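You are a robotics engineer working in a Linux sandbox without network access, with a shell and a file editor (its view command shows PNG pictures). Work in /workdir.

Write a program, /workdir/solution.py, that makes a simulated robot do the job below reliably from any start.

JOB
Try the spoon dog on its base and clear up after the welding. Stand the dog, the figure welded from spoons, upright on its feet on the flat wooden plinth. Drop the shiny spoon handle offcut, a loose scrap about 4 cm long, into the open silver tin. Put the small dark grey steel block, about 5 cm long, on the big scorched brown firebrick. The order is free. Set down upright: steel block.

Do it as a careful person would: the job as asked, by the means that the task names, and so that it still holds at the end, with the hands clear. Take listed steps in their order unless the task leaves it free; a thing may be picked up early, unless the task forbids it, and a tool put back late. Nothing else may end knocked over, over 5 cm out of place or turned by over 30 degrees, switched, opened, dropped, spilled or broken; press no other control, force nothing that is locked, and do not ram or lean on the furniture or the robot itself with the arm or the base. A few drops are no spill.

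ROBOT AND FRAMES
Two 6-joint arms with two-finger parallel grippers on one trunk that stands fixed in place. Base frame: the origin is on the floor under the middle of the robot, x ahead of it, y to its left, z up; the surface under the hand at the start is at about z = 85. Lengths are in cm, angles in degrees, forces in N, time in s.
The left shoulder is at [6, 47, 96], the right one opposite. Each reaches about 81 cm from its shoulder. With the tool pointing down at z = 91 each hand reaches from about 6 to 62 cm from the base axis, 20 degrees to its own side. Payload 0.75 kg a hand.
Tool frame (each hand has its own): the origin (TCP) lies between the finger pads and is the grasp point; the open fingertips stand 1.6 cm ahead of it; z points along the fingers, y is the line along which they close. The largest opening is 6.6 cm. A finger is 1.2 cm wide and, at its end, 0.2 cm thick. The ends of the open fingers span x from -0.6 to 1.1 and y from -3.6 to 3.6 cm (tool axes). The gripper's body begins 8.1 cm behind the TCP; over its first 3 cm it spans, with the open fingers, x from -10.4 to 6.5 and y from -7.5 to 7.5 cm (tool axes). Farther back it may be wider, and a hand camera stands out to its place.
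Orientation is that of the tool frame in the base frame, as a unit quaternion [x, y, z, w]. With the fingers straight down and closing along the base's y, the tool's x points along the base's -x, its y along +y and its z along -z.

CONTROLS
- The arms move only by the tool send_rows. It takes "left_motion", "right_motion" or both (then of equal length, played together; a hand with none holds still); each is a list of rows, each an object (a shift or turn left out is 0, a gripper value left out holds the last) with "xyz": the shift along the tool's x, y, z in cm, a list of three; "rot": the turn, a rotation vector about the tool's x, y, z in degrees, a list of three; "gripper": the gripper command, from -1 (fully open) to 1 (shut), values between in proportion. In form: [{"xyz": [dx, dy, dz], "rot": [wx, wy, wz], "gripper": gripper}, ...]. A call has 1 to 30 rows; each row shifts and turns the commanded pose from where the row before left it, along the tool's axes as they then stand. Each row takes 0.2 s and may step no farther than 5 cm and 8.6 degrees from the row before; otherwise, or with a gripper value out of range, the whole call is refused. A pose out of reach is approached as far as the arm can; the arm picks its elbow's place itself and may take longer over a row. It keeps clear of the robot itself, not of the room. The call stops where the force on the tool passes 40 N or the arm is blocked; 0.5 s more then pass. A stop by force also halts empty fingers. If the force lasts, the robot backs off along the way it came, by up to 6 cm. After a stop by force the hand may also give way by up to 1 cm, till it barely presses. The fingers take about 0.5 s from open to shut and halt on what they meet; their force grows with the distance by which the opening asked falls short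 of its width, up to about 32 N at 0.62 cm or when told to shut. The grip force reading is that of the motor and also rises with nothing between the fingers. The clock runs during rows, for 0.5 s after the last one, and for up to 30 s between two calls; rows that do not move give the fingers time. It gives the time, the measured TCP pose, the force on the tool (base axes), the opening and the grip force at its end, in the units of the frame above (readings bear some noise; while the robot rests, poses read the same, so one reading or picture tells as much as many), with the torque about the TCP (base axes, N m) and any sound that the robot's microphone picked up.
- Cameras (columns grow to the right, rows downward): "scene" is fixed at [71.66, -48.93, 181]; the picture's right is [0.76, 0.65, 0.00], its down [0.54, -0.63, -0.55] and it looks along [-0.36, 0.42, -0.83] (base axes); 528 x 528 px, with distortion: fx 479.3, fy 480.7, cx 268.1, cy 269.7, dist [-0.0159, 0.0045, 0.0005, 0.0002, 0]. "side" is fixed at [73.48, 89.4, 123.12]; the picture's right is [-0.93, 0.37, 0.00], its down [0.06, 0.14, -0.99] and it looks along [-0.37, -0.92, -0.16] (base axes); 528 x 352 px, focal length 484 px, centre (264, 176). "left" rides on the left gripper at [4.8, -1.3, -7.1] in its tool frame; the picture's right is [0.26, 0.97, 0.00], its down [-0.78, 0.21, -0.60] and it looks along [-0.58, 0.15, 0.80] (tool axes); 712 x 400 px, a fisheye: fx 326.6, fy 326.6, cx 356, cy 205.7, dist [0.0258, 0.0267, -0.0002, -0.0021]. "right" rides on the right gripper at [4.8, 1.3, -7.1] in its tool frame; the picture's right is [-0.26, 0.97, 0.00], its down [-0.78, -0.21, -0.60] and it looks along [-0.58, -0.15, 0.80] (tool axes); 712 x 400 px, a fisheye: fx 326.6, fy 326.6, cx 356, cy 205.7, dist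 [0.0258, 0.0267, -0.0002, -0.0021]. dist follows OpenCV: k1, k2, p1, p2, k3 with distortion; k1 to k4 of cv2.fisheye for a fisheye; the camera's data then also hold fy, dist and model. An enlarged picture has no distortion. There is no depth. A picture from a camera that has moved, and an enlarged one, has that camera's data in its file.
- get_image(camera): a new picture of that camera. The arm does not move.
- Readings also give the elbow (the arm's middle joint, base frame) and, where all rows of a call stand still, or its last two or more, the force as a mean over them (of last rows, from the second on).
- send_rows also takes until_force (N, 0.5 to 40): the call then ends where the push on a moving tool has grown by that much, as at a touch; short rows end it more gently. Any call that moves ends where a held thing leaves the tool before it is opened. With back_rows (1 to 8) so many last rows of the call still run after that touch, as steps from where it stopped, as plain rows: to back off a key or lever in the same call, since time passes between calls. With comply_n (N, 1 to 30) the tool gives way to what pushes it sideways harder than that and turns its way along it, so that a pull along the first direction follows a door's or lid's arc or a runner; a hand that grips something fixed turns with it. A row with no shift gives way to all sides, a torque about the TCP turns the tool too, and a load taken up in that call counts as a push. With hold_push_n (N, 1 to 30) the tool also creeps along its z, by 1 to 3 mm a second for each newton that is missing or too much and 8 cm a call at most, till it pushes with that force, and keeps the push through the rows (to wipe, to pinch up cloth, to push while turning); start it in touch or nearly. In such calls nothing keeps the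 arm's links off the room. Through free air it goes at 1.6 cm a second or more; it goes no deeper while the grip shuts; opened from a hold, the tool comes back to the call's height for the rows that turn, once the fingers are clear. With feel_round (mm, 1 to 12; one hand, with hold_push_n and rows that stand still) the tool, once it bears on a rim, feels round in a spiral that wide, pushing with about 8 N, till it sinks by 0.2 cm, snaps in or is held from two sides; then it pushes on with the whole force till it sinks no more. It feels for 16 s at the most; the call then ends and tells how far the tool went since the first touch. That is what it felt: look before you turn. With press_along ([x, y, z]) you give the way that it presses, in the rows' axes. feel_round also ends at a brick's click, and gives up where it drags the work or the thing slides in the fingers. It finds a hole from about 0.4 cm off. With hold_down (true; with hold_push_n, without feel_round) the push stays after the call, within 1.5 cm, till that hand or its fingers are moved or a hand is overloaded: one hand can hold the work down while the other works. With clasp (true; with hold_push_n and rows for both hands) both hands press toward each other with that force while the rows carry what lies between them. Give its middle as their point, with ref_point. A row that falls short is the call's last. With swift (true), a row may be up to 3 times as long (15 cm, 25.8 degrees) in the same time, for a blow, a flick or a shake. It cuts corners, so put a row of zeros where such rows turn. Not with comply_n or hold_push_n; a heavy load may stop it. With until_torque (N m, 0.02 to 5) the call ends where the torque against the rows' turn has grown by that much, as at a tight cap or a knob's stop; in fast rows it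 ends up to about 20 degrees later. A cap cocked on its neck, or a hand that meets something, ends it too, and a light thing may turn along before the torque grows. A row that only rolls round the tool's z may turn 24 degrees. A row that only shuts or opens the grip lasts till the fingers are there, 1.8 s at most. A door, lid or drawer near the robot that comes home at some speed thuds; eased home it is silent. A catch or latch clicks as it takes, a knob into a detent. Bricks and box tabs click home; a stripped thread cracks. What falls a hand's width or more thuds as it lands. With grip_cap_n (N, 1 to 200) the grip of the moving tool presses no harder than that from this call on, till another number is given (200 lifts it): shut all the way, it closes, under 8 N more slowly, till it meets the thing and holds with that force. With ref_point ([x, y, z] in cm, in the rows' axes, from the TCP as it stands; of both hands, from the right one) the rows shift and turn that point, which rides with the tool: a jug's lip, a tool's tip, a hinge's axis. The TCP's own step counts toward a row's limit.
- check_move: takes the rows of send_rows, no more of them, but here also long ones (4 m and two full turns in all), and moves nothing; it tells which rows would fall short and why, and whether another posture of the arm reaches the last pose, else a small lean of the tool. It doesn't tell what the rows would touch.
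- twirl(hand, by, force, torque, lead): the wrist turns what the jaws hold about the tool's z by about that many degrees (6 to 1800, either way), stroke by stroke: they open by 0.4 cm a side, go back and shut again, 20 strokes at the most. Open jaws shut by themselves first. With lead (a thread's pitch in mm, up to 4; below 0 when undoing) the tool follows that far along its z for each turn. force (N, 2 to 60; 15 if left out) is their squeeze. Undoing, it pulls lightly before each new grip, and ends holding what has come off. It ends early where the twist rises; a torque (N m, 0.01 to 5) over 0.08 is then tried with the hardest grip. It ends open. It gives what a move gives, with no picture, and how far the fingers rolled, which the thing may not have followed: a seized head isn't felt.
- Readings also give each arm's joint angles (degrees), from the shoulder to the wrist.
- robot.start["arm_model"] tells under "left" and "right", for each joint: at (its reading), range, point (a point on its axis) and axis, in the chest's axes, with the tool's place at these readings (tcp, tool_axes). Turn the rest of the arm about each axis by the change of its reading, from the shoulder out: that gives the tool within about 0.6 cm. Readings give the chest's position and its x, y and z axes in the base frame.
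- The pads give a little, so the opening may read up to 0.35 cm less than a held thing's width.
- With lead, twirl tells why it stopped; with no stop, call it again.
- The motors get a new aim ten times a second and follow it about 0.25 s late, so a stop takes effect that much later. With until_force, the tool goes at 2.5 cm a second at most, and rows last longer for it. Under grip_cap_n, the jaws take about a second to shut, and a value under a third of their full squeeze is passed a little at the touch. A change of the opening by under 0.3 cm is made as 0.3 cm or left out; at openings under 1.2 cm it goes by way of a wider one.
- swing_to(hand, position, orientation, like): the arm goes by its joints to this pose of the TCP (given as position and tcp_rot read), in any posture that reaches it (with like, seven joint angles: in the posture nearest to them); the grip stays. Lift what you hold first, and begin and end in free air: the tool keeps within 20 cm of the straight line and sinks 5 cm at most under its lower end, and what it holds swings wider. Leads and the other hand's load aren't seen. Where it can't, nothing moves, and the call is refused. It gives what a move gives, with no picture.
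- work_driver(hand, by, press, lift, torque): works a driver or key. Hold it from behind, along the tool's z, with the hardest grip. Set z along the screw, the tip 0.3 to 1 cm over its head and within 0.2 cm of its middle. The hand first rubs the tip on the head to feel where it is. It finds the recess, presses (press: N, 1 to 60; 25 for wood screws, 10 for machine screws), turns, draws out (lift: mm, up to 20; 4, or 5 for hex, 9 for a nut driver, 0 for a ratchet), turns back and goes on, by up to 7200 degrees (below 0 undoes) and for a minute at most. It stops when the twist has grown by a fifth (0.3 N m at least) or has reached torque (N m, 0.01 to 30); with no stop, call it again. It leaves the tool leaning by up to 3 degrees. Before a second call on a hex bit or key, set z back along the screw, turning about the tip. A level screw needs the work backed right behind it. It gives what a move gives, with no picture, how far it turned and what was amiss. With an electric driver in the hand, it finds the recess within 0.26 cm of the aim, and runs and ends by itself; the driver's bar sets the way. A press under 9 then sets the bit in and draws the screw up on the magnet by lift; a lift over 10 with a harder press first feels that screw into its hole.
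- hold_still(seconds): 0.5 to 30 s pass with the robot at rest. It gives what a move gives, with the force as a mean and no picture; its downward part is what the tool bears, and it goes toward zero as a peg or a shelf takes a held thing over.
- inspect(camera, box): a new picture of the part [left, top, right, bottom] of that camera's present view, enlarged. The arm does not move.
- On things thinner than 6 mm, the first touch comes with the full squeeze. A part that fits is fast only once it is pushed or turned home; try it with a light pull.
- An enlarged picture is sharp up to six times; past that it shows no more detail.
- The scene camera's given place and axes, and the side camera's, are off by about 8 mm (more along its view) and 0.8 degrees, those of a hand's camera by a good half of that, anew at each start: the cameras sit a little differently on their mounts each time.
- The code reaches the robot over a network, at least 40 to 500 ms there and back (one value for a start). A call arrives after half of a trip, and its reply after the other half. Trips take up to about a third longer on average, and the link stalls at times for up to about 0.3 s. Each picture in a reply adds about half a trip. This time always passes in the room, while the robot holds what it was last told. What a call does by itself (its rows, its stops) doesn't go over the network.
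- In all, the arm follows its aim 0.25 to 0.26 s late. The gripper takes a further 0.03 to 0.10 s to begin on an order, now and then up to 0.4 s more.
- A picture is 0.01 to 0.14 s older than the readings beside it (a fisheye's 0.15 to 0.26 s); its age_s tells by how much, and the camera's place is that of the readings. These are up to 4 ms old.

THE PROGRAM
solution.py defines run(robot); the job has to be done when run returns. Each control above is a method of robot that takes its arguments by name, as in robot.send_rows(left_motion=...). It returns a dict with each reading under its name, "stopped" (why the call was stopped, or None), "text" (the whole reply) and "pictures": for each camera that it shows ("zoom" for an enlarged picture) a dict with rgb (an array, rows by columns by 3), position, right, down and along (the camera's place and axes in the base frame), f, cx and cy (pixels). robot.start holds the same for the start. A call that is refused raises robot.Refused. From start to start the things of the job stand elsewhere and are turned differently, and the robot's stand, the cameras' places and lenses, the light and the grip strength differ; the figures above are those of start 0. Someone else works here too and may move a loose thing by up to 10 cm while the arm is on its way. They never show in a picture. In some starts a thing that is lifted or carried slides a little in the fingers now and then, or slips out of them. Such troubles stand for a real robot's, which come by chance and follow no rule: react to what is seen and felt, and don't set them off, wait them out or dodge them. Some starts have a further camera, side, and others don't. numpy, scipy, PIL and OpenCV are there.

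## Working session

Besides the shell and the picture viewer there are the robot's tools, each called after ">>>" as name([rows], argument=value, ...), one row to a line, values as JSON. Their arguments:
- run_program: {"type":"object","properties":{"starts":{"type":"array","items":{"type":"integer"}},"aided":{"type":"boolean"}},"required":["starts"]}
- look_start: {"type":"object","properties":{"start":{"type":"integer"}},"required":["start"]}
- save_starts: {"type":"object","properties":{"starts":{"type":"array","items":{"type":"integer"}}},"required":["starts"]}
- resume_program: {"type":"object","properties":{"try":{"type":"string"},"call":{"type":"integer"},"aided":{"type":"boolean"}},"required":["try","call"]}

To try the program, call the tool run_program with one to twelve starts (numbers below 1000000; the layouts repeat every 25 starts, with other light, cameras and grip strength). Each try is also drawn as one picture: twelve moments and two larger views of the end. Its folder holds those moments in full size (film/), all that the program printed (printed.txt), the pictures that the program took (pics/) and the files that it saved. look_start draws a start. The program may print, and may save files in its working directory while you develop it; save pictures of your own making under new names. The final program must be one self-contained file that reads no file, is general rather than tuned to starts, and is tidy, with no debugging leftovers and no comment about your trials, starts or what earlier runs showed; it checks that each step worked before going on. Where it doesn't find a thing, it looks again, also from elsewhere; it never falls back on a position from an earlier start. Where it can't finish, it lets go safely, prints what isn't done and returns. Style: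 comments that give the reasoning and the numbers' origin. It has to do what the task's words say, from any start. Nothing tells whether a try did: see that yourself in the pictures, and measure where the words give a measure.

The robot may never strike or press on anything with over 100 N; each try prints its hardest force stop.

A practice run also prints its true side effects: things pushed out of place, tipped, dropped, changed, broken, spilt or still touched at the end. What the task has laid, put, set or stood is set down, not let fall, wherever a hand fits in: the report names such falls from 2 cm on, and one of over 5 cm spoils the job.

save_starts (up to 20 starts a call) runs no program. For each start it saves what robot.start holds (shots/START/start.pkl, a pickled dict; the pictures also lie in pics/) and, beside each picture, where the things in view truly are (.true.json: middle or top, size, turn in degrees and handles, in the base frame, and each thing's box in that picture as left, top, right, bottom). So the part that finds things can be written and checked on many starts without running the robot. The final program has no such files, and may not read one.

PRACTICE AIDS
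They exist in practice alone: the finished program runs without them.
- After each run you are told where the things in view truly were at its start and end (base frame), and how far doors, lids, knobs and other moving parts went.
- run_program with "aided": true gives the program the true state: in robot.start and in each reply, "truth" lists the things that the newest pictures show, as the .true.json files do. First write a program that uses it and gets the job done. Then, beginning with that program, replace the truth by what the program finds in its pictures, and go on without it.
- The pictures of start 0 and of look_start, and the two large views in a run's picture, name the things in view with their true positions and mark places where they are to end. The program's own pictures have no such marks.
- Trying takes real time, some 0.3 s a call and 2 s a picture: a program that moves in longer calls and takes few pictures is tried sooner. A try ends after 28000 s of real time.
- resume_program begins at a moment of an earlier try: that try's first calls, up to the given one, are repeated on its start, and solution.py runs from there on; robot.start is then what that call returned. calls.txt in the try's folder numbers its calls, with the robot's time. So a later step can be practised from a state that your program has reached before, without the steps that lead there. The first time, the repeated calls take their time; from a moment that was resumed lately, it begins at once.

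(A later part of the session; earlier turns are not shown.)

```bash
cd /workdir && cat build.sh && wc -l src/*.py dev/*.py && cat src/a_geometry.py src/b_shapes.py
```

```text
#!/bin/bash
cd /workdir; cat src/*.py $@ > solution.py; python3 -c "import ast;ast.parse(open('/workdir/solution.py').read())"
  135 src/a_geometry.py
  175 src/b_shapes.py
  269 src/c_vision.py
  172 src/d_arm.py
  228 src/e_room.py
   15 dev/base.py
   39 dev/exp1.py
   13 dev/exp2.py
   30 dev/exp3.py
   15 dev/exp4.py
   37 dev/exp5.py
   24 dev/f1.py
   36 dev/f2.py
   59 dev/geo.py
   63 dev/reg.py
    8 dev/s1.py
   29 dev/s2.py
   12 dev/s3.py
   15 dev/s4.py
   17 dev/sheet.py
   14 dev/t1.py
   15 dev/t2.py
   45 dev/t3.py
   19 dev/t4.py
   46 dev/t5.py
   19 dev/t6.py
   14 dev/t7.py
   19 dev/t8.py
   32 dev/t9.py
   20 dev/truths.py
   54 dev/vis.py
 1688 total
import copy

import cv2
import numpy as np
from scipy.spatial import cKDTree
from scipy.spatial.transform import Rotation

# ------------------------------------------------------------------ geometry
# Lengths are in cm. A pose is a 4 x 4 matrix. A "twist" is a small shift and a
# small turn (rotation vector, radians) along the base's axes.

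X, Y, Z = np.eye(3)


def unit(v):
    return v / np.linalg.norm(v, axis=-1, keepdims=True).clip(1e-9)


def turn(axis, degrees):
    return cv2.Rodrigues(np.radians(degrees) * np.asarray(axis, float))[0]


def pose(position=(0, 0, 0), axes=np.eye(3)):
    T = np.eye(4)
    T[:3, :3], T[:3, 3] = axes, position
    return T


def shifted(T, shift):
    return pose(T[:3, 3] + shift, T[:3, :3])


def apply(T, points):
    return np.asarray(points, float) @ T[:3, :3].T + T[:3, 3]


def inverse(T):
    return np.linalg.inv(T)


def heading(T):
    return np.degrees(np.arctan2(T[1, 0], T[0, 0]))


def twisted(T, twist):
    """The pose T, turned about its own origin and shifted."""
    return pose(T[:3, 3] + twist[:3], cv2.Rodrigues(np.array(twist[3:], float))[0] @ T[:3, :3])


def twist_between(A, B):
    """The twist that takes pose A to pose B."""
    return np.r_[B[:3, 3] - A[:3, 3], Rotation.from_matrix(B[:3, :3] @ A[:3, :3].T).as_rotvec()]


def apart(A, B):
    """Distance (cm) and angle (degrees) between two poses."""
    twist = twist_between(A, B)
    return np.linalg.norm(twist[:3]), np.degrees(np.linalg.norm(twist[3:]))


def line(A, B, step=1.0, degrees=3.0):
    """Poses along the straight way from A (left out) to B."""
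    distance, angle = apart(A, B)
    count = int(max(1, np.ceil(distance / step), np.ceil(angle / degrees)))
    twist = twist_between(A, B)
    return [twisted(A, twist * (k + 1) / count) for k in range(count)]


class View:
    """A picture and its camera; frame is the camera's pose (right, down, along)."""

    def __init__(self, picture):
        self.rgb = np.ascontiguousarray(picture["rgb"])
        u, _, vt = np.linalg.svd(np.column_stack([picture[k] for k in ("right", "down", "along")]))
        self.frame = pose(picture["position"], u @ vt)
        self.focal = np.array([picture["f"], picture.get("fy", picture["f"])], float)
        self.centre = np.array([picture["cx"], picture["cy"]], float)
        self.lens = picture.get("model")
        self.dist = np.array(picture.get("dist", np.zeros(5)), float)
        # The tone has two channels, brightness and warmth (red over blue). In logarithms a
        # contrast is the same in light and in shade; the 30 keeps the grain of the blacks
        # from counting. Warmth is faint and grainy, so it is doubled and smoothed more.
        logs = np.log(self.rgb.astype(np.float32) + 30)
        self.tone = np.dstack([cv2.GaussianBlur(logs.mean(2), (0, 0), 0.7),
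                               cv2.GaussianBlur(2 * (logs[..., 0] - logs[..., 2]), (0, 0), 1.3)])
        self.open = np.ones(self.rgb.shape[:2], np.uint8)  # 0 where the robot hides the room

    @property
    def eye(self):
        return self.frame[:3, 3]

    def at(self, frame):
        """The same picture, taken from a corrected place."""
        other = copy.copy(self)
        other.frame = frame
        return other

    def without(self, hulls, margin=2):
        """The same picture, with convex bodies (each a set of points) counted as unseen."""
        other = copy.copy(self)
        hidden = np.zeros_like(self.open)
        for points in hulls:
            cv2.fillConvexPoly(hidden, cv2.convexHull(self.project(points).astype(np.int32)), 1)
        other.open = self.open & (1 - cv2.dilate(hidden, np.ones((2 * margin + 1,) * 2)))
        return other

    def project(self, points):
        q = (np.asarray(points, float) - self.eye) @ self.frame[:3, :3]
        k = self.dist
        if self.lens == "fisheye":
            r = np.hypot(q[..., 0], q[..., 1]) + 1e-9
            angle = np.arctan2(r, q[..., 2])
            a2 = np.minimum(angle, 1.5) ** 2
            xy = q[..., :2] * (angle * (1 + a2 * (k[0] + a2 * (k[1] + a2 * (k[2] + a2 * k[3])))) / r)[..., None]
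        else:
            xy = q[..., :2] / np.maximum(q[..., 2:], 1e-3)
            if self.lens == "radial":
                x, y = xy[..., 0], xy[..., 1]
                r2 = np.minimum(x * x + y * y, 1.5)
                gain = 1 + r2 * (k[0] + r2 * (k[1] + r2 * k[4]))
                xy = np.stack([x * gain + 2 * k[2] * x * y + k[3] * (r2 + 2 * x * x),
                               y * gain + 2 * k[3] * x * y + k[2] * (r2 + 2 * y * y)], -1)
        return (xy * self.focal + self.centre).clip(-1e4, 1e4)

    def sample(self, image, uv):
        """Values of a picture-sized array at the pixels uv (0 outside the picture)."""
        flat = uv.reshape(-1, uv.shape[-2], 2).astype(np.float32)
        values = cv2.remap(image, flat[..., 0], flat[..., 1], cv2.INTER_LINEAR)
        return values.reshape(uv.shape[:-1] + image.shape[2:])

    def shows(self, uv):
        height, width = self.open.shape
        within = (uv > 4).all(-1) & (uv[..., 0] < width - 5) & (uv[..., 1] < height - 5)
        return within & (self.sample(self.open, uv) > 0)

# -------------------------------------------------------------------- shapes
# Shapes and sizes were measured in enlarged pictures; where a thing stands is always
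# looked up anew. A shape's frame has its origin under its middle, x along its length.
# An edge is a row of nine numbers: a point, its direction, and a face's normal (the
# edge shows where that face does; zero for an edge that shows from everywhere).

BENCH, PLATE_TOP = 85.0, 87.0  # the welding plate is 2 cm thick


def outline(corners, step, closed=False, facing=(0, 0, 0)):
    """Edges about step apart along a chain of points."""
    P = np.asarray(corners, float)
    P = np.vstack([P, P[:1]]) if closed else P
    run = np.r_[0, np.cumsum(np.linalg.norm(np.diff(P, axis=0), axis=1))]
    count = max(1, int(round(run[-1] / step)))
    at = (np.arange(count) + 0.5) * run[-1] / count
    i = np.searchsorted(run, at) - 1
    along = unit(P[i + 1] - P[i])
    return np.hstack([P[i] + along * (at - run[i])[:, None], along, np.tile(facing, (count, 1))])


def oval(heel, tip, across, egg=0.0):
    """The rim of a spoon's bowl, which narrows toward the tip; with egg = 0 an ellipse."""
    heel, tip, a = np.array(heel), np.array(tip), np.linspace(0, 2 * np.pi, 72, endpoint=False)
    return (heel + tip) / 2 + np.outer(np.cos(a), tip - heel) / 2 + np.outer(np.sin(a) * (1 - egg * np.cos(a)), across)


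def ring(x, y, z, radius):
    return oval((x - radius, y, z), (x + radius, y, z), (0, radius, 0))


def strip(nodes, step):
    """Both edges of a flat handle given by nodes (x, y, z, half width along y)."""
    nodes = np.array(nodes, float)
    return np.vstack([outline(nodes[:, :3] + side * nodes[:, 3:] * Y, step) for side in (-1, 1)])


def mirrored(edges):
    return np.vstack([edges, edges * np.tile([1, -1, 1], edges.shape[1] // 3)])


def rectangle(length, width):
    return np.array([(-1, -1), (1, -1), (1, 1), (-1, 1)]) * [length / 2, width / 2]


def prism(corners, height, step):
    """The edges of a slab with these corners (anticlockwise)."""
    foot = np.c_[corners, np.zeros(len(corners))]
    edges = []
    for a, b in zip(foot, np.roll(foot, -1, 0)):
        out = unit(np.cross(b - a, Z))
        edges += [outline([a + height * Z, b + height * Z], step), outline([a, b], step, facing=out)]
        edges += [outline([c, c + height * Z], 2 * step, facing=out) for c in (a, b)]
    return np.vstack(edges)


def depth_in(corners, points):
    """How far inside the corners' convex hull the points lie, seen from above."""
    hull = cv2.convexHull(np.asarray(corners)[:, :2].astype(np.float32))[:, 0]
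    inward = unit(np.roll(hull, -1, 0) - hull)[:, ::-1] * [-1, 1]
    return (np.asarray(points)[..., :2] @ inward.T - (hull * inward).sum(1)).min(-1)


def filled(corners, z, step):
    """Points all over a convex polygon."""
    P = np.asarray(corners, float)[:, :2]
    grid = np.stack(np.meshgrid(*[np.arange(a + step / 2, b, step) for a, b in zip(P.min(0), P.max(0))]), -1)
    inner = grid.reshape(-1, 2)[depth_in(P, grid.reshape(-1, 2)) > 0]
    return np.c_[inner, np.full(len(inner), z)]


def border(corners, z, margin, step):
    """Points round a polygon, margin outside it (inside it for a negative margin)."""
    edges = outline(np.c_[corners, np.full(len(corners), z)], step, closed=True)
    return edges[:, :3] + margin * np.cross(edges[:, 3:6], Z)


def carried(T, edges):
    return np.hstack([apply(T, edges[:, :3]), edges[:, 3:6] @ T[:3, :3].T, edges[:, 6:] @ T[:3, :3].T])


class Shape:
    """What a thing looks like and what room it takes.

    parts: convex sets of points that together make up the thing.
    cell: the grid of the search. headings: the range in which to seek.
    enough: the score from which a match is believed.
    cue: a quality in which the thing differs from what is round it, by how much, and
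    from which height up.
    """

    def __init__(self, name, edges, parts, cell, headings, enough, cue=None):
        self.name, self.edges, self.parts = name, edges, parts
        self.cell, self.headings, self.enough, self.cue = cell, headings, enough, cue
        corners = np.vstack(parts)
        self.radius, self.height = np.hypot(*corners[:, :2].T).max(), corners[:, 2].max()
        self.footprint = cv2.convexHull(corners[:, :2].astype(np.float32))[:, 0].astype(float)
        self.body = np.vstack([edges[:, :3]] + [filled(p, p[:, 2].max(), 1.0) for p in parts])


def slab(name, corners, height, cell, headings, enough, cue):
    solid = np.vstack([np.c_[corners, np.full(len(corners), z)] for z in (0, height)])
    return Shape(name, prism(corners, height, 2.5 * cell), [solid], cell, headings, enough, cue)


def dome(rim, bulge):
    return np.vstack([rim[::4], (rim[::4] + rim.mean(0)) / 2 + bulge])


def lengths(nodes):
    """The straight lengths of a handle, as parts."""
    ends = [np.array([(x, y - w, z), (x, y + w, z)]) for x, y, z, w in nodes]
    return [np.vstack(pair) for pair in zip(ends, ends[1:])]


# The dog stands on the rims of two spoon bowls; head and ears are three more.
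FOOT = oval((-8.6, 3.0, 0), (-1.79, 3.22, 0), (0.27, 2.04, 0), 0.16)
HEAD = oval((4.89, 0, 11.74), (12.13, 0, 11.14), (0, 2.13, 0), 0.17)
EAR = oval((5.83, 1.28, 12.35), (5.21, 2.53, 16.75), (0.07, 1.36, -0.38), 0.23)
LEG = [(-8.76, 2.65, 0.44, 0.28), (-10.12, 2.41, 2.31, 0.15), (-7.37, 1.61, 7.96, 0.67),
       (-8.76, 1.17, 10.72, 0.81), (-9.39, 1.01, 12.04, 0.42)]
BACK = [(-8.75, 0, 10.59, 0.38), (-7.67, 0, 10.58, 0.67), (-3.07, 0, 10.11, 0.42),
        (2.46, 0, 9.43, 0.24), (3.74, 0, 10.23, 0.29), (4.76, 0, 11.77, 0.28)]
TAIL = [(-9.62, 0, 10.71, 0.13), (-10.96, 0, 12.46, 0.2), (-11.69, 0, 14.43, 0.49),
        (-11.93, 0, 16.63, 0.84), (-12.04, 0, 18.24, 0.54)]
DOG = Shape("spoon dog",
            np.vstack([mirrored(np.vstack([outline(FOOT, 0.6, True), outline(EAR, 0.6, True), strip(LEG, 0.6)])),
                       outline(HEAD, 0.6, True), strip(BACK, 0.6), strip(TAIL, 0.6)]),
            [part * [1, side, 1] for part in [dome(FOOT, 0.9 * Z), dome(EAR, -0.6 * X)] + lengths(LEG)
             for side in (-1, 1)] + [dome(HEAD, 0.9 * Z)] + lengths(BACK) + lengths(TAIL),
            cell=0.25, headings=(0, 360), enough=0.33)

# The offcut is an arch on its two ends. It glints all over, with plain metal round it.
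ARCH = [(-2.18, 0, 0.03, 0.24), (-1.3, 0, 0.66, 0.53), (-0.3, 0, 0.99, 0.57), (1, 0, 0.68, 0.5), (2.1, 0, 0.2, 0.34)]
OFFCUT = Shape("offcut",
               np.vstack([strip(ARCH, 0.22)] + [outline([(x, -w, z), (x, w, z)], 0.22) for x, _, z, w in ARCH[::4]]),
               [np.vstack(lengths(ARCH))], cell=0.12, headings=(0, 360), enough=0.5, cue=("busy", 0.4, 0))

BLOCK = slab("steel block", rectangle(5, 2), 2.4, 0.15, (0, 180), 0.5, ("dark", 0.5, 0))
PLINTH = slab("plinth", rectangle(26, 13), 2.5, 0.35, (0, 180), 0.5, ("warm", 0.8, 0))
BRICK = slab("firebrick", [(-12.24, -1.97), (7.56, -9.42), (12.86, 4.5), (-0.27, 9.54)], 2.87,
             0.35, (0, 360), 0.4, ("warm", 0.25, 2.8))

TIN_RADIUS, TIN_HEIGHT = 5.0, 11.5
TIN = Shape("tin", outline(ring(0, 0, TIN_HEIGHT, TIN_RADIUS - 0.1), 0.6, True),
            [np.vstack([ring(0, 0, z, TIN_RADIUS)[::3] for z in (0, TIN_HEIGHT)])],
            cell=0.25, headings=(0, 1), enough=0.55)

# The plate's frame lies in its top. It has eight bolt holes and lies about square to the robot.
PLATE_CORNERS = rectangle(30.9, 57.4)
HOLES = [(x, y) for x in (-13.95, 13.8) for y in (-23.33, -8.0, 6.5, 20.6)]
PLATE = Shape("welding plate",
              np.vstack([outline(ring(x, y, 0, 0.8), 0.45, True) for x, y in HOLES]
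                        + [prism(PLATE_CORNERS, 2, 1.3) - [0, 0, 2, 0, 0, 0, 0, 0, 0]]),
              [np.c_[PLATE_CORNERS, np.zeros(4)]], cell=0.25, headings=(-20, 20), enough=0.35)


def finger_edges(gap):
    """The fingers' outline as a hand camera sees it: tip, inner and outer edge (tool frame)."""
    one = np.vstack([outline([(0.88, 0, 1.62), (-0.08, 0, 1.62)], 0.14),
                     outline([(-0.08, 0, 1.62), (-1.76, 0.46, -3)], 0.2),
                     outline([(0.88, 0.2, 1.62), (1.6, 1.75, -2)], 0.17)])
    one[:, 1] += gap / 2
    return mirrored(one)


def finger_parts(gap):
    """Each finger as two convex parts, a wedge and the knuckle on its camera side."""
    wedge = [(x, y, 1.62) for x in (-0.08, 0.88) for y in (0, 0.2)]
    wedge += [(x, y, -7) for x in (-3.2, 2.6) for y in (0.85, 3.9)]
    knuckle = np.vstack([oval((1.0, y, -5.4), (3.45, y, -5.4), (0, 0, 1.25))[::6] for y in (0.65, 2.8)])
    knuckle = np.vstack([knuckle, [(1.9, 0.55, -3.6), (1.9, 2.6, -3.6)]])
    return [(part + gap / 2 * Y) * [1, side, 1] for part in (np.array(wedge), knuckle) for side in (-1, 1)]
```

```bash
cd /workdir && cat src/c_vision.py src/d_arm.py
```

```text
# -------------------------------------------------------------------- vision


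def faces(view, edges):
    return ((view.eye - edges[:, :3]) * edges[:, 6:]).sum(1) >= 0


def fit_edges(scene, guess, spread, reach, finest=0.06):
    """Adjust the numbers x until the model edges lie on edges in the pictures.

    scene(x) gives pairs of a view and edges. The edge strength is sampled across each
    model edge, up to reach cm away, and a narrowing window picks what counts, so that
    glints and shadows pull little. spread says how far x may be from the guess.
    """
    guess, spread = np.asarray(guess, float), np.asarray(spread, float)
    x = guess.copy()
    for span in np.geomspace(reach, max(4 * finest, reach / 4), 3):
        across = np.linspace(-span, span, 41 if span < 0.6 else 61)
        nudged = [scene(x + 1e-3 * e) for e in np.eye(len(x))]
        slopes, strengths = [], []
        for k, (view, edges) in enumerate(scene(x)):
            uv = view.project(edges[:, :3])
            along = unit(view.project(edges[:, :3] + 0.01 * edges[:, 3:6]) - uv)
            normal = along[:, ::-1] * [-1, 1]
            per_cm = view.focal[0] / np.linalg.norm(edges[:, :3] - view.eye, axis=1)
            slopes.append(np.stack([((n[k][0].project(n[k][1][:, :3]) - uv) * normal).sum(1) / per_cm / 1e-3
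                                    for n in nudged], 1))
            spots = uv[:, None] + normal[:, None] * (across * per_cm[:, None])[..., None]
            step = sum(view.sample(view.tone, spots + (a * along + normal)[:, None])
                       - view.sample(view.tone, spots + (a * along - normal)[:, None]) for a in (-2, 0, 2))
            step = np.linalg.norm(step, axis=-1) / 3
            # A step of 0.12 (12 %) stands clear of grain and mottle; more adds little.
            strength = step ** 2 / (step ** 2 + 0.12 ** 2) * np.sqrt(step + 0.05)
            strengths.append(strength * view.shows(spots) * faces(view, edges)[:, None])
        J, strength, change = np.vstack(slopes), np.vstack(strengths), np.zeros(len(x))
        for width in np.geomspace(span / 2, max(finest, span / 8), 12):
            window = np.exp(-0.5 * ((across - (J @ change)[:, None]) / width) ** 2)
            pull = window * strength
            support = pull.sum(1) / window.sum(1).clip(1e-6)
            aim = (pull * across).sum(1) / pull.sum(1).clip(1e-9)
            weight = support / (support + 0.03) / (2 * width) ** 2
            change = np.linalg.solve(J.T @ (J * weight[:, None]) + np.diag(spread ** -2.0),
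                                     J.T @ (weight * aim) + (guess - x) / spread ** 2)
        x = x + change
    return x


def edge_field(tone, faint=0.12):
    """Edge strength (0 to 1) as a complex number at twice the angle of the edge's normal."""
    slope = cv2.Sobel(tone, cv2.CV_32F, 1, 0, scale=0.25) + 1j * cv2.Sobel(tone, cv2.CV_32F, 0, 1, scale=0.25)
    square = (slope * slope).sum(2)
    return (square / (np.abs(square) + faint ** 2)).astype(np.complex64)


def quality(name, tone):
    if name == "dark":
        return -tone[..., 0]
    if name == "warm":
        return np.ascontiguousarray(tone[..., 1])
    return cv2.GaussianBlur(np.abs(edge_field(tone, 0.25)), (0, 0), 1.5)


def search(shape, views, floor, spots, count=6):
    """The likeliest poses of a shape that stands at height floor, on one of the spots.

    The pictures are redrawn as seen from straight above at each height at which the
    shape has level edges; there every place and heading can be scored by shifting.
    The spots are points 1 cm apart.
    """
    cell, low = shape.cell, spots[:, :2].min(0) - 0.5
    pad = int((shape.radius + 3) / cell)
    size = ((spots[:, :2].max(0) + 0.5 - low) / cell).astype(int) + 1
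    xs, ys = (low[k] + cell * np.arange(-pad, size[k] + pad) for k in (0, 1))
    grid = np.stack(np.broadcast_arrays(xs, ys[:, None], floor), -1)

    near = cKDTree(spots[:, :2]).query(grid[..., :2], p=np.inf, distance_upper_bound=0.6)[0] < 1

    def from_above(z, measure):
        total, weight = 0, np.zeros(grid.shape[:2], np.float32)
        for view in views:
            uv = view.project(grid + z * Z)
            shown = cv2.erode(view.shows(uv).astype(np.uint8), np.ones((3, 3))) > 0
            if shown.any():
                values = measure(view.sample(view.tone, uv))
                if not np.iscomplexobj(values):  # each camera has its own brightness and cast
                    values = values - np.median(values[shown & near] if (shown & near).any() else values[shown])
                total, weight = total + values * shown, weight + shown
        return total / np.maximum(weight, 1)

    def gathered(fields, points):
        total = np.zeros(size[::-1], np.float32)
        for field, (i, j) in zip(fields, np.round(points[:, :2] / cell).astype(int) + pad):
            total += field[j:j + size[1], i:i + size[0]]
        return total / len(points)

    edges = shape.edges[np.abs(shape.edges[:, 5]) < 0.65]
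    levels = np.round(edges[:, 2] / (2.5 * cell))
    responses = {}
    for level in set(levels):
        field = from_above(edges[levels == level, 2].mean(), edge_field)
        responses[level] = [cv2.GaussianBlur(-(field * np.exp(-1j * k * np.pi / 4)).real.astype(np.float32),
                                             (0, 0), 0.8) for k in range(8)]
    if shape.cue:
        name, contrast, lowest = shape.cue
        # A solid covers its own footprint at every height; beside it, one height shows past it.
        cover = np.tanh(np.minimum(*(from_above(z, lambda tone: quality(name, tone))
                                     for z in (lowest, shape.height))) / contrast)
        inner, outer = (border(shape.footprint, 0, k * cell, 6 * cell) for k in (-3, 4))

    best, best_turn = np.full(size[::-1], -1.0), np.zeros(size[::-1])
    sight = views[-1].eye - spots.mean(0)
    for angle in np.arange(*shape.headings, np.degrees(2 * cell / shape.radius)):
        T = pose(axes=turn(Z, angle))
        E = carried(T, edges)
        shown = E[:, 6:] @ sight >= 0
        ways = np.round(np.arctan2(E[:, 4], E[:, 3]) * 8 / np.pi).astype(int) % 8
        score = gathered([responses[level][k] for level, k in zip(levels[shown], ways[shown])], E[shown])
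        if shape.cue:
            score += 0.7 * (gathered([cover] * len(inner), apply(T, inner))
                            - gathered([cover] * len(outer), apply(T, outer)))
        best_turn[score > best] = angle
        best = np.maximum(best, score)
    best[~near[pad:-pad, pad:-pad]] = -2
    found = []
    for _ in range(count):
        j, i = np.unravel_index(best.argmax(), best.shape)
        found.append(pose((low[0] + i * cell, low[1] + j * cell, floor), turn(Z, best_turn[j, i])))
        cv2.circle(best, (int(i), int(j)), 8, -2.0, -1)
    return found


def score(shape, views, T):
    """How well the pictures show the shape at the pose T: about 0 for not at all, 1 at best."""
    edges, total, seen = carried(T, shape.edges), 0.0, 0.0
    for view in views:
        uv = view.project(edges[:, :3])
        shown = view.shows(uv) & faces(view, edges)
        if shown.sum() < 5:
            continue
        # The picture is judged at about the coarseness of the shape's own grid.
        per_cell = shape.cell * view.focal[0] / np.linalg.norm(T[:3, 3] - view.eye)
        shrink = min(1, 1.5 / per_cell)
        tone = cv2.resize(view.tone, None, fx=shrink, fy=shrink, interpolation=cv2.INTER_AREA)
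        along = unit(view.project(edges[:, :3] + 0.01 * edges[:, 3:6]) - uv) @ [1, 1j]
        field = view.sample(edge_field(tone)[..., None].view(np.float32), (uv + 0.5) * shrink - 0.5) @ [1, 1j]
        value = -(field * along.conj() ** 2).real[shown].mean()
        if shape.cue:
            name, contrast, lowest = shape.cue
            corners = shape.parts[0][shape.parts[0][:, 2] >= lowest]
            hull = cv2.convexHull(view.project(apply(T, corners)).astype(np.float32))[:, 0]
            rims = [border(hull, 0, k * per_cell, 2 * per_cell)[:, :2] for k in (-2, 5)]
            rims = [rim[view.shows(rim)] for rim in rims]
            if all(len(rim) for rim in rims):
                on, off = (view.sample(quality(name, tone), (rim + 0.5) * shrink - 0.5) for rim in rims)
                value = (value + 0.7 * np.tanh(2 * (on[:, None] - off) / contrast).mean()) / 1.7
        share = shown.sum() / faces(view, edges).sum()
        total, seen = total + value * share, seen + share
    return total / max(seen, 0.7)  # what is mostly hidden cannot score in full


def settle(shape, views, T, spread=(1, 1, 0.03, 1e-3, 1e-3, 0.2), reach=None):
    """The pose near T that fits the pictures best; by default the thing stays level."""
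    x = fit_edges(lambda x: [(view, carried(twisted(T, x), shape.edges)) for view in views],
                  np.zeros(6), spread, reach or 3 * shape.cell)
    return twisted(T, x)


def find(shape, views, floor, spots):
    """Scores and poses of the best matches on these spots, the best first."""
    fits = [settle(shape, views, T) for T in search(shape, views, floor, spots)]
    return sorted(((score(shape, views, T), T) for T in fits), key=lambda match: -match[0])


class Bench:
    """The welding plate and the bench round it, as a map of their stains and scratches.

    The fixed camera draws the map. Matching a hand picture with it tells where that
    hand really is, which the motors' readings do only to a centimetre and some degrees.
    """

    CELL = 0.1

    def __init__(self, plate):
        self.plate = plate
        self.corners = apply(plate, PLATE.parts[0])
        self.rear = self.corners[:, 0].min() - 0.5  # the bench ends just behind the plate
        self.low = np.array([self.rear, plate[1, 3] - 55])
        xs, ys = (self.low[k] + np.arange(0, extent, self.CELL) for k, extent in enumerate((62, 110)))
        self.grid = np.stack(np.broadcast_arrays(xs, ys[:, None], 0.0), -1)
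        self.grid[..., 2] = self.height(self.grid)
        self.marks = self.known = None

    def height(self, points):
        return np.where(depth_in(self.corners, points) > 0, PLATE_TOP, BENCH)

    def texture(self, view, grid):
        """Marks between 1 and 6 mm in size as seen from above, and where they are seen."""
        uv = view.project(grid)
        shown = view.shows(uv).astype(np.float32)
        grey = view.sample(view.tone, uv)[..., 0] * shown
        fine, coarse = (cv2.GaussianBlur(grey, (0, 0), s) / cv2.GaussianBlur(shown, (0, 0), s).clip(1e-3)
                        for s in (0.8, 6))
        return np.tanh((fine - coarse) / 0.12) * shown, shown

    def draw(self, views):
        marks, shown = np.sum([self.texture(view, self.grid) for view in views], 0)
        self.marks, self.known = marks / shown.clip(1), shown.clip(0, 1)

    def matches(self, view, half, reach):
        """Points of the map, the pixels at which the view shows them, and how alike they look."""
        h, r = int(half / self.CELL), int(reach / self.CELL)
        foot = ((view.eye[:2] - self.low) / self.CELL).astype(int)
        span = int(min(1.6 * (view.eye[2] - PLATE_TOP) + 8, 45) / self.CELL)  # beyond, the view is too flat
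        window = tuple(slice(max(0, c - span), max(1, c + span)) for c in foot[::-1])
        grid, marks, known = self.grid[window], self.marks[window], self.known[window]
        seen, shown = (np.pad(a, r) for a in self.texture(view, grid))
        seen += np.random.default_rng(0).normal(0, 0.01, seen.shape).astype(np.float32)  # no flat patch may match
        found = []
        for i in range(h, marks.shape[0] - h, h):
            for j in range(h, marks.shape[1] - h, h):
                patch, area = np.s_[i - h:i + h + 1, j - h:j + h + 1], np.s_[i - h:i + h + 2 * r + 1, j - h:j + h + 2 * r + 1]
                if known[patch].mean() < 0.75 or shown[area].mean() < 0.5:
                    continue
                m = cv2.matchTemplate(seen[area], marks[patch], cv2.TM_CCOEFF_NORMED)
                _, top, _, (u, v) = cv2.minMaxLoc(m)
                if top > 0.35 and 0 < u < 2 * r and 0 < v < 2 * r:
                    shift = [at - r + (b - a) / (4 * top - 2 * a - 2 * b + 1e-9)
                             for at, a, b in ((u, m[v, u - 1], m[v, u + 1]), (v, m[v - 1, u], m[v + 1, u]))]
                    found.append(np.r_[grid[i, j], grid[i, j] + np.r_[shift, 0] * self.CELL, top])
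        found = np.array(found).reshape(-1, 7)
        return found[:, :3], view.project(found[:, 3:6]), found[:, 6]

    def locate(self, view, mount, tool, doubt):
        """The tool's true pose and its covariance, from a guess with covariance doubt; or None."""
        def camera(x):
            return view.at(twisted(tool, x) @ mount)

        x, prior, dice = np.zeros(6), np.linalg.inv(doubt), np.random.default_rng(0)
        wide = np.clip(4 * np.sqrt(doubt[0, 0] + doubt[1, 1] + 25 ** 2 * np.trace(doubt[3:, 3:])), 2, 7)
        for half, reach, slack in ((2.0, wide, 0.4), (1.6, 1.5, 0.2), (1.3, 0.6, 0.1)):
            points, pixels, alike = self.matches(camera(x), half, reach)
            if len(points) < 8:
                return None
            per_cm = view.focal[0] / np.linalg.norm(points - camera(x).eye, axis=1, keepdims=True)

            def misses(x):
                miss = (camera(x).project(points) - pixels) / per_cm
                return miss, np.stack([((camera(x + 1e-4 * e).project(points) - pixels) / per_cm - miss) / 1e-4
                                       for e in np.eye(6)], -1)

            if reach == wide:  # many matches are wrong at first: try threes, keep the one most agree with
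                miss, J = misses(x)
                trials = []
                for _ in range(500):
                    three = dice.choice(len(points), 3, replace=False, p=alike ** 3 / (alike ** 3).sum())
                    A = J[three].reshape(6, 6) / 0.25
                    trials.append(np.linalg.solve(A.T @ A + prior, -A.T @ miss[three].ravel() / 0.25))
                x = max(trials, key=lambda d: alike @ np.exp(-((miss + J @ d) ** 2).sum(1) / (2 * slack ** 2))
                        - 0.1 * d @ prior @ d)
            for _ in range(8):
                miss, J = misses(x)
                weight = (alike / (1 + (miss ** 2).sum(1) / slack ** 2) / slack) ** 2
                H = np.einsum("n,nai,naj->ij", weight, J, J) + prior
                x = x - np.linalg.solve(H, np.einsum("n,nai,na->i", weight, J, miss) + prior @ x)
        agreeing = (np.linalg.norm(miss, axis=1) < 1.5 * slack).sum()
        self.debug = agreeing, len(points)
        return (twisted(tool, x), np.linalg.inv(H)) if agreeing >= max(12, 0.4 * len(points)) else None



# ---------------------------------------------------------------------- arms
# Link lengths and the elbow's set-off are those of robot.start["arm_model"].

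UPPER_ARM, FOREARM, HAND, SET_OFF = 30.58, 30.0, 20.0, 11.23
FULL_GAP = 6.6
TOOL_AXES = np.column_stack([-Z, Y, X])  # the tool's axes in those of the last link
DOWN = np.column_stack([-X, Y, -Z])


def forward(shoulder, q):
    """Tool pose, and a point on and the axis of each joint, at the angles q (degrees)."""
    swing = turn(Z, q[0])
    elbow = shoulder + swing @ turn(Y, q[1] + SET_OFF) @ Z * UPPER_ARM
    fore = swing @ turn(Y, q[1] + q[2] - 90)
    wrist = elbow + fore[:, 0] * FOREARM
    rolled = fore @ turn(X, q[3])
    last = rolled @ turn(Y, q[4]) @ turn(X, q[5])
    points = np.array([shoulder, shoulder, elbow, wrist, wrist, wrist])
    axes = np.array([Z, swing[:, 1], swing[:, 1], fore[:, 0], rolled[:, 1], last[:, 0]])
    return pose(wrist + last[:, 0] * HAND, last @ TOOL_AXES), points, axes


def joint_angles(shoulder, T):
    """The elbow-up posture for the tool pose T; out of reach, the arm is left straight."""
    d = T[:3, 3] - HAND * T[:3, 2] - shoulder
    span = np.linalg.norm(d)
    lean = np.arctan2(np.hypot(d[0], d[1]), d[2])
    upper, fore = (np.arccos(np.clip((a * a + span * span - b * b) / (2 * a * span), -1, 1))
                   for a, b in ((UPPER_ARM, FOREARM), (FOREARM, UPPER_ARM)))
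    q0, q1, q2 = np.degrees([np.arctan2(d[1], d[0]), lean - upper, upper + fore]) + [0, -SET_OFF, SET_OFF]
    M = (turn(Z, q0) @ turn(Y, q1 + q2 - 90)).T @ T[:3, :3] @ TOOL_AXES.T
    wrist = np.arctan2(M[1, 0], -M[2, 0]), np.arccos(M[0, 0].clip(-1, 1)), np.arctan2(M[0, 1], M[0, 2])
    return np.r_[q0, q1, q2, np.degrees(wrist)]


def joint_twists(shoulder, q):
    """Columns: the tool's twist per radian of each joint."""
    T, points, axes = forward(shoulder, q)
    return np.hstack([np.cross(axes, T[:3, 3] - points), axes]).T


def pointing(azimuth, tilt):
    """Tool axes: fingers down, swung out toward the azimuth by tilt, closing level."""
    return turn(Z, azimuth) @ turn(Y, -tilt) @ DOWN


class Arm:
    """One arm, moved in the room's frame.

    The tool lies off its readings much as if each joint were read a few degrees wrong.
    Each hand picture that matches the bench measures that error; the offsets of the
    joints, and of the arm's foot in the room, are fitted to those measurements, with most
    weight on the ones made in a like posture.
    """

    OFFSETS = np.r_[np.radians([1.5, 2, 2, 3, 3, 3]), 1.8, 1.8, 0.4]  # their likely size
    # The joints' ranges less a margin. Under 32 degrees the elbow is nearly straight, and
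    # under 15 the wrist's two rolls line up and would have to spin.
    LOWEST, HIGHEST = np.array([(-115, 115), (-70, 62), (32, 160), (-160, 160), (15, 119), (-166, 166)]).T

    def __init__(self, robot, side):
        self.robot, self.side, self.sign = robot, side, 1 if side == "left" else -1
        self.shoulder = np.array([6.0, 47.0 * self.sign, 96.0])
        self.foot = self.shoulder  # the shoulder in the room's frame
        self.home = pose((24, 47 * self.sign, 114), DOWN)
        self.measured = []
        self.note(robot.start)
        self.mount = self.find_mount(View(robot.start["pictures"][side]))

    def note(self, reply):
        self.read = pose(reply[self.side + "_position"],
                         Rotation.from_quat(reply[self.side + "_tcp_rot"]).as_matrix())
        self.gap = reply[self.side + "_finger_gap"]

    def find_mount(self, view):
        """The camera's pose in the tool frame. It sits up to 1 cm off; the fingers show how."""
        x, told = np.zeros(6), inverse(self.read) @ view.frame
        for reach, finest in ((1.0, 0.2), (0.4, 0.025)):
            x = fit_edges(lambda x: [(view.at(twisted(told, x)), finger_edges(self.gap))],
                          x, [0.4] * 3 + [0.008] * 3, reach, finest)
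        return twisted(told, x)

    def error(self, read):
        """The twist from a read pose to the true one, its covariance, and the fitted offsets."""
        q = joint_angles(self.shoulder, read)
        H, b = np.diag(self.OFFSETS ** -2.0), np.zeros(9)
        for then, A, twist, doubt in self.measured:
            # Play and sag: a fifth of a degree a joint on the spot, more in other postures.
            loose = np.radians(0.2 + 0.012 * np.linalg.norm(q - then)) * A[:, :6]
            weighted = np.linalg.solve(doubt + loose @ loose.T + 1e-3 * A[:, 6:] @ A[:, 6:].T, A).T
            H, b = H + weighted @ A, b + weighted @ twist
        A, offsets = self.slopes(q), np.linalg.solve(H, b)
        return A @ offsets, A @ np.linalg.solve(H, A.T), offsets

    def slopes(self, q):
        return np.hstack([joint_twists(self.shoulder, q), np.eye(6, 3)])

    @property
    def tool(self):
        return twisted(self.read, self.error(self.read)[0])

    def reading_for(self, T):
        read = T
        for _ in range(3):
            read = twisted(T, -self.error(read)[0])
        return read

    def posture(self, T):
        return joint_angles(self.foot, T)

    def slack(self, T):
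        """Degrees left to the nearest joint limit at the tool pose T."""
        q = self.posture(T)
        return np.minimum(q - self.LOWEST, self.HIGHEST - q).min()

    def send(self, rows, **options):
        """Play the rows. Two still rows at the end let the arm, 0.25 s late, come to rest."""
        rows = rows + [{}, {}]
        for first in range(0, len(rows), 30):
            reply = self.robot.send_rows(**{self.side + "_motion": rows[first:first + 30]}, **options)
            self.note(reply)
            self.reply = reply
            if reply["stopped"] or "out of reach" in reply["text"]:
                return False
        return True

    def follow(self, poses, pace=3.0):
        """Move through the poses at pace cm a row. False if the arm was stopped.

        The rows are steps from the present reading, so the lag that the soft joints have
        now is allowed for.
        """
        rows, last = [], self.read
        for T in poses:
            for step in line(last, self.reading_for(T), pace, min(8.0, 2.5 * pace)):
                D = inverse(last) @ step
                rows.append({"xyz": D[:3, 3].tolist(), "rot": np.degrees(twist_between(np.eye(4), D)[3:]).tolist()})
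                last = step
        return self.send(rows)

    def move(self, T, within=0.3, pace=2.0, tries=4):
        """Go straight to T, and on by what friction in the joints leaves over."""
        for _ in range(tries):
            if not self.follow([T], pace):
                return False
            distance, angle = apart(self.tool, T)
            if distance < within and angle < 8 * within:
                break
        return True

    def open_to(self, gap):
        self.send([{"gripper": float(np.clip(1 - 2 * gap / FULL_GAP, -1, 1))}, {}])

    def look(self, bench, held=()):
        """A hand picture, placed in the room; held are parts that ride with the tool."""
        view = View(self.robot.get_image(camera=self.side)["pictures"][self.side]).at(self.mount)
        view = view.without(finger_parts(self.gap) + list(held), margin=5)
        rows, columns = np.indices(view.open.shape)
        view.open[np.hypot(columns - view.centre[0], rows - view.centre[1]) > 365] = 0  # the lens's dark corners
        twist, doubt, _ = self.error(self.read)
        tool = twisted(self.read, twist)
        found = bench.locate(view, self.mount, tool, doubt + np.diag([0.4] * 3 + [0.02] * 3) ** 2)
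        self.debug = tool, found
        if found:
            tool, doubt = found
            q = joint_angles(self.shoulder, self.read)
            self.measured.append((q, self.slopes(q), twist_between(self.read, tool), doubt))
            self.foot = self.shoulder + self.error(self.read)[2][6:]
        return view.at(tool @ self.mount)
```

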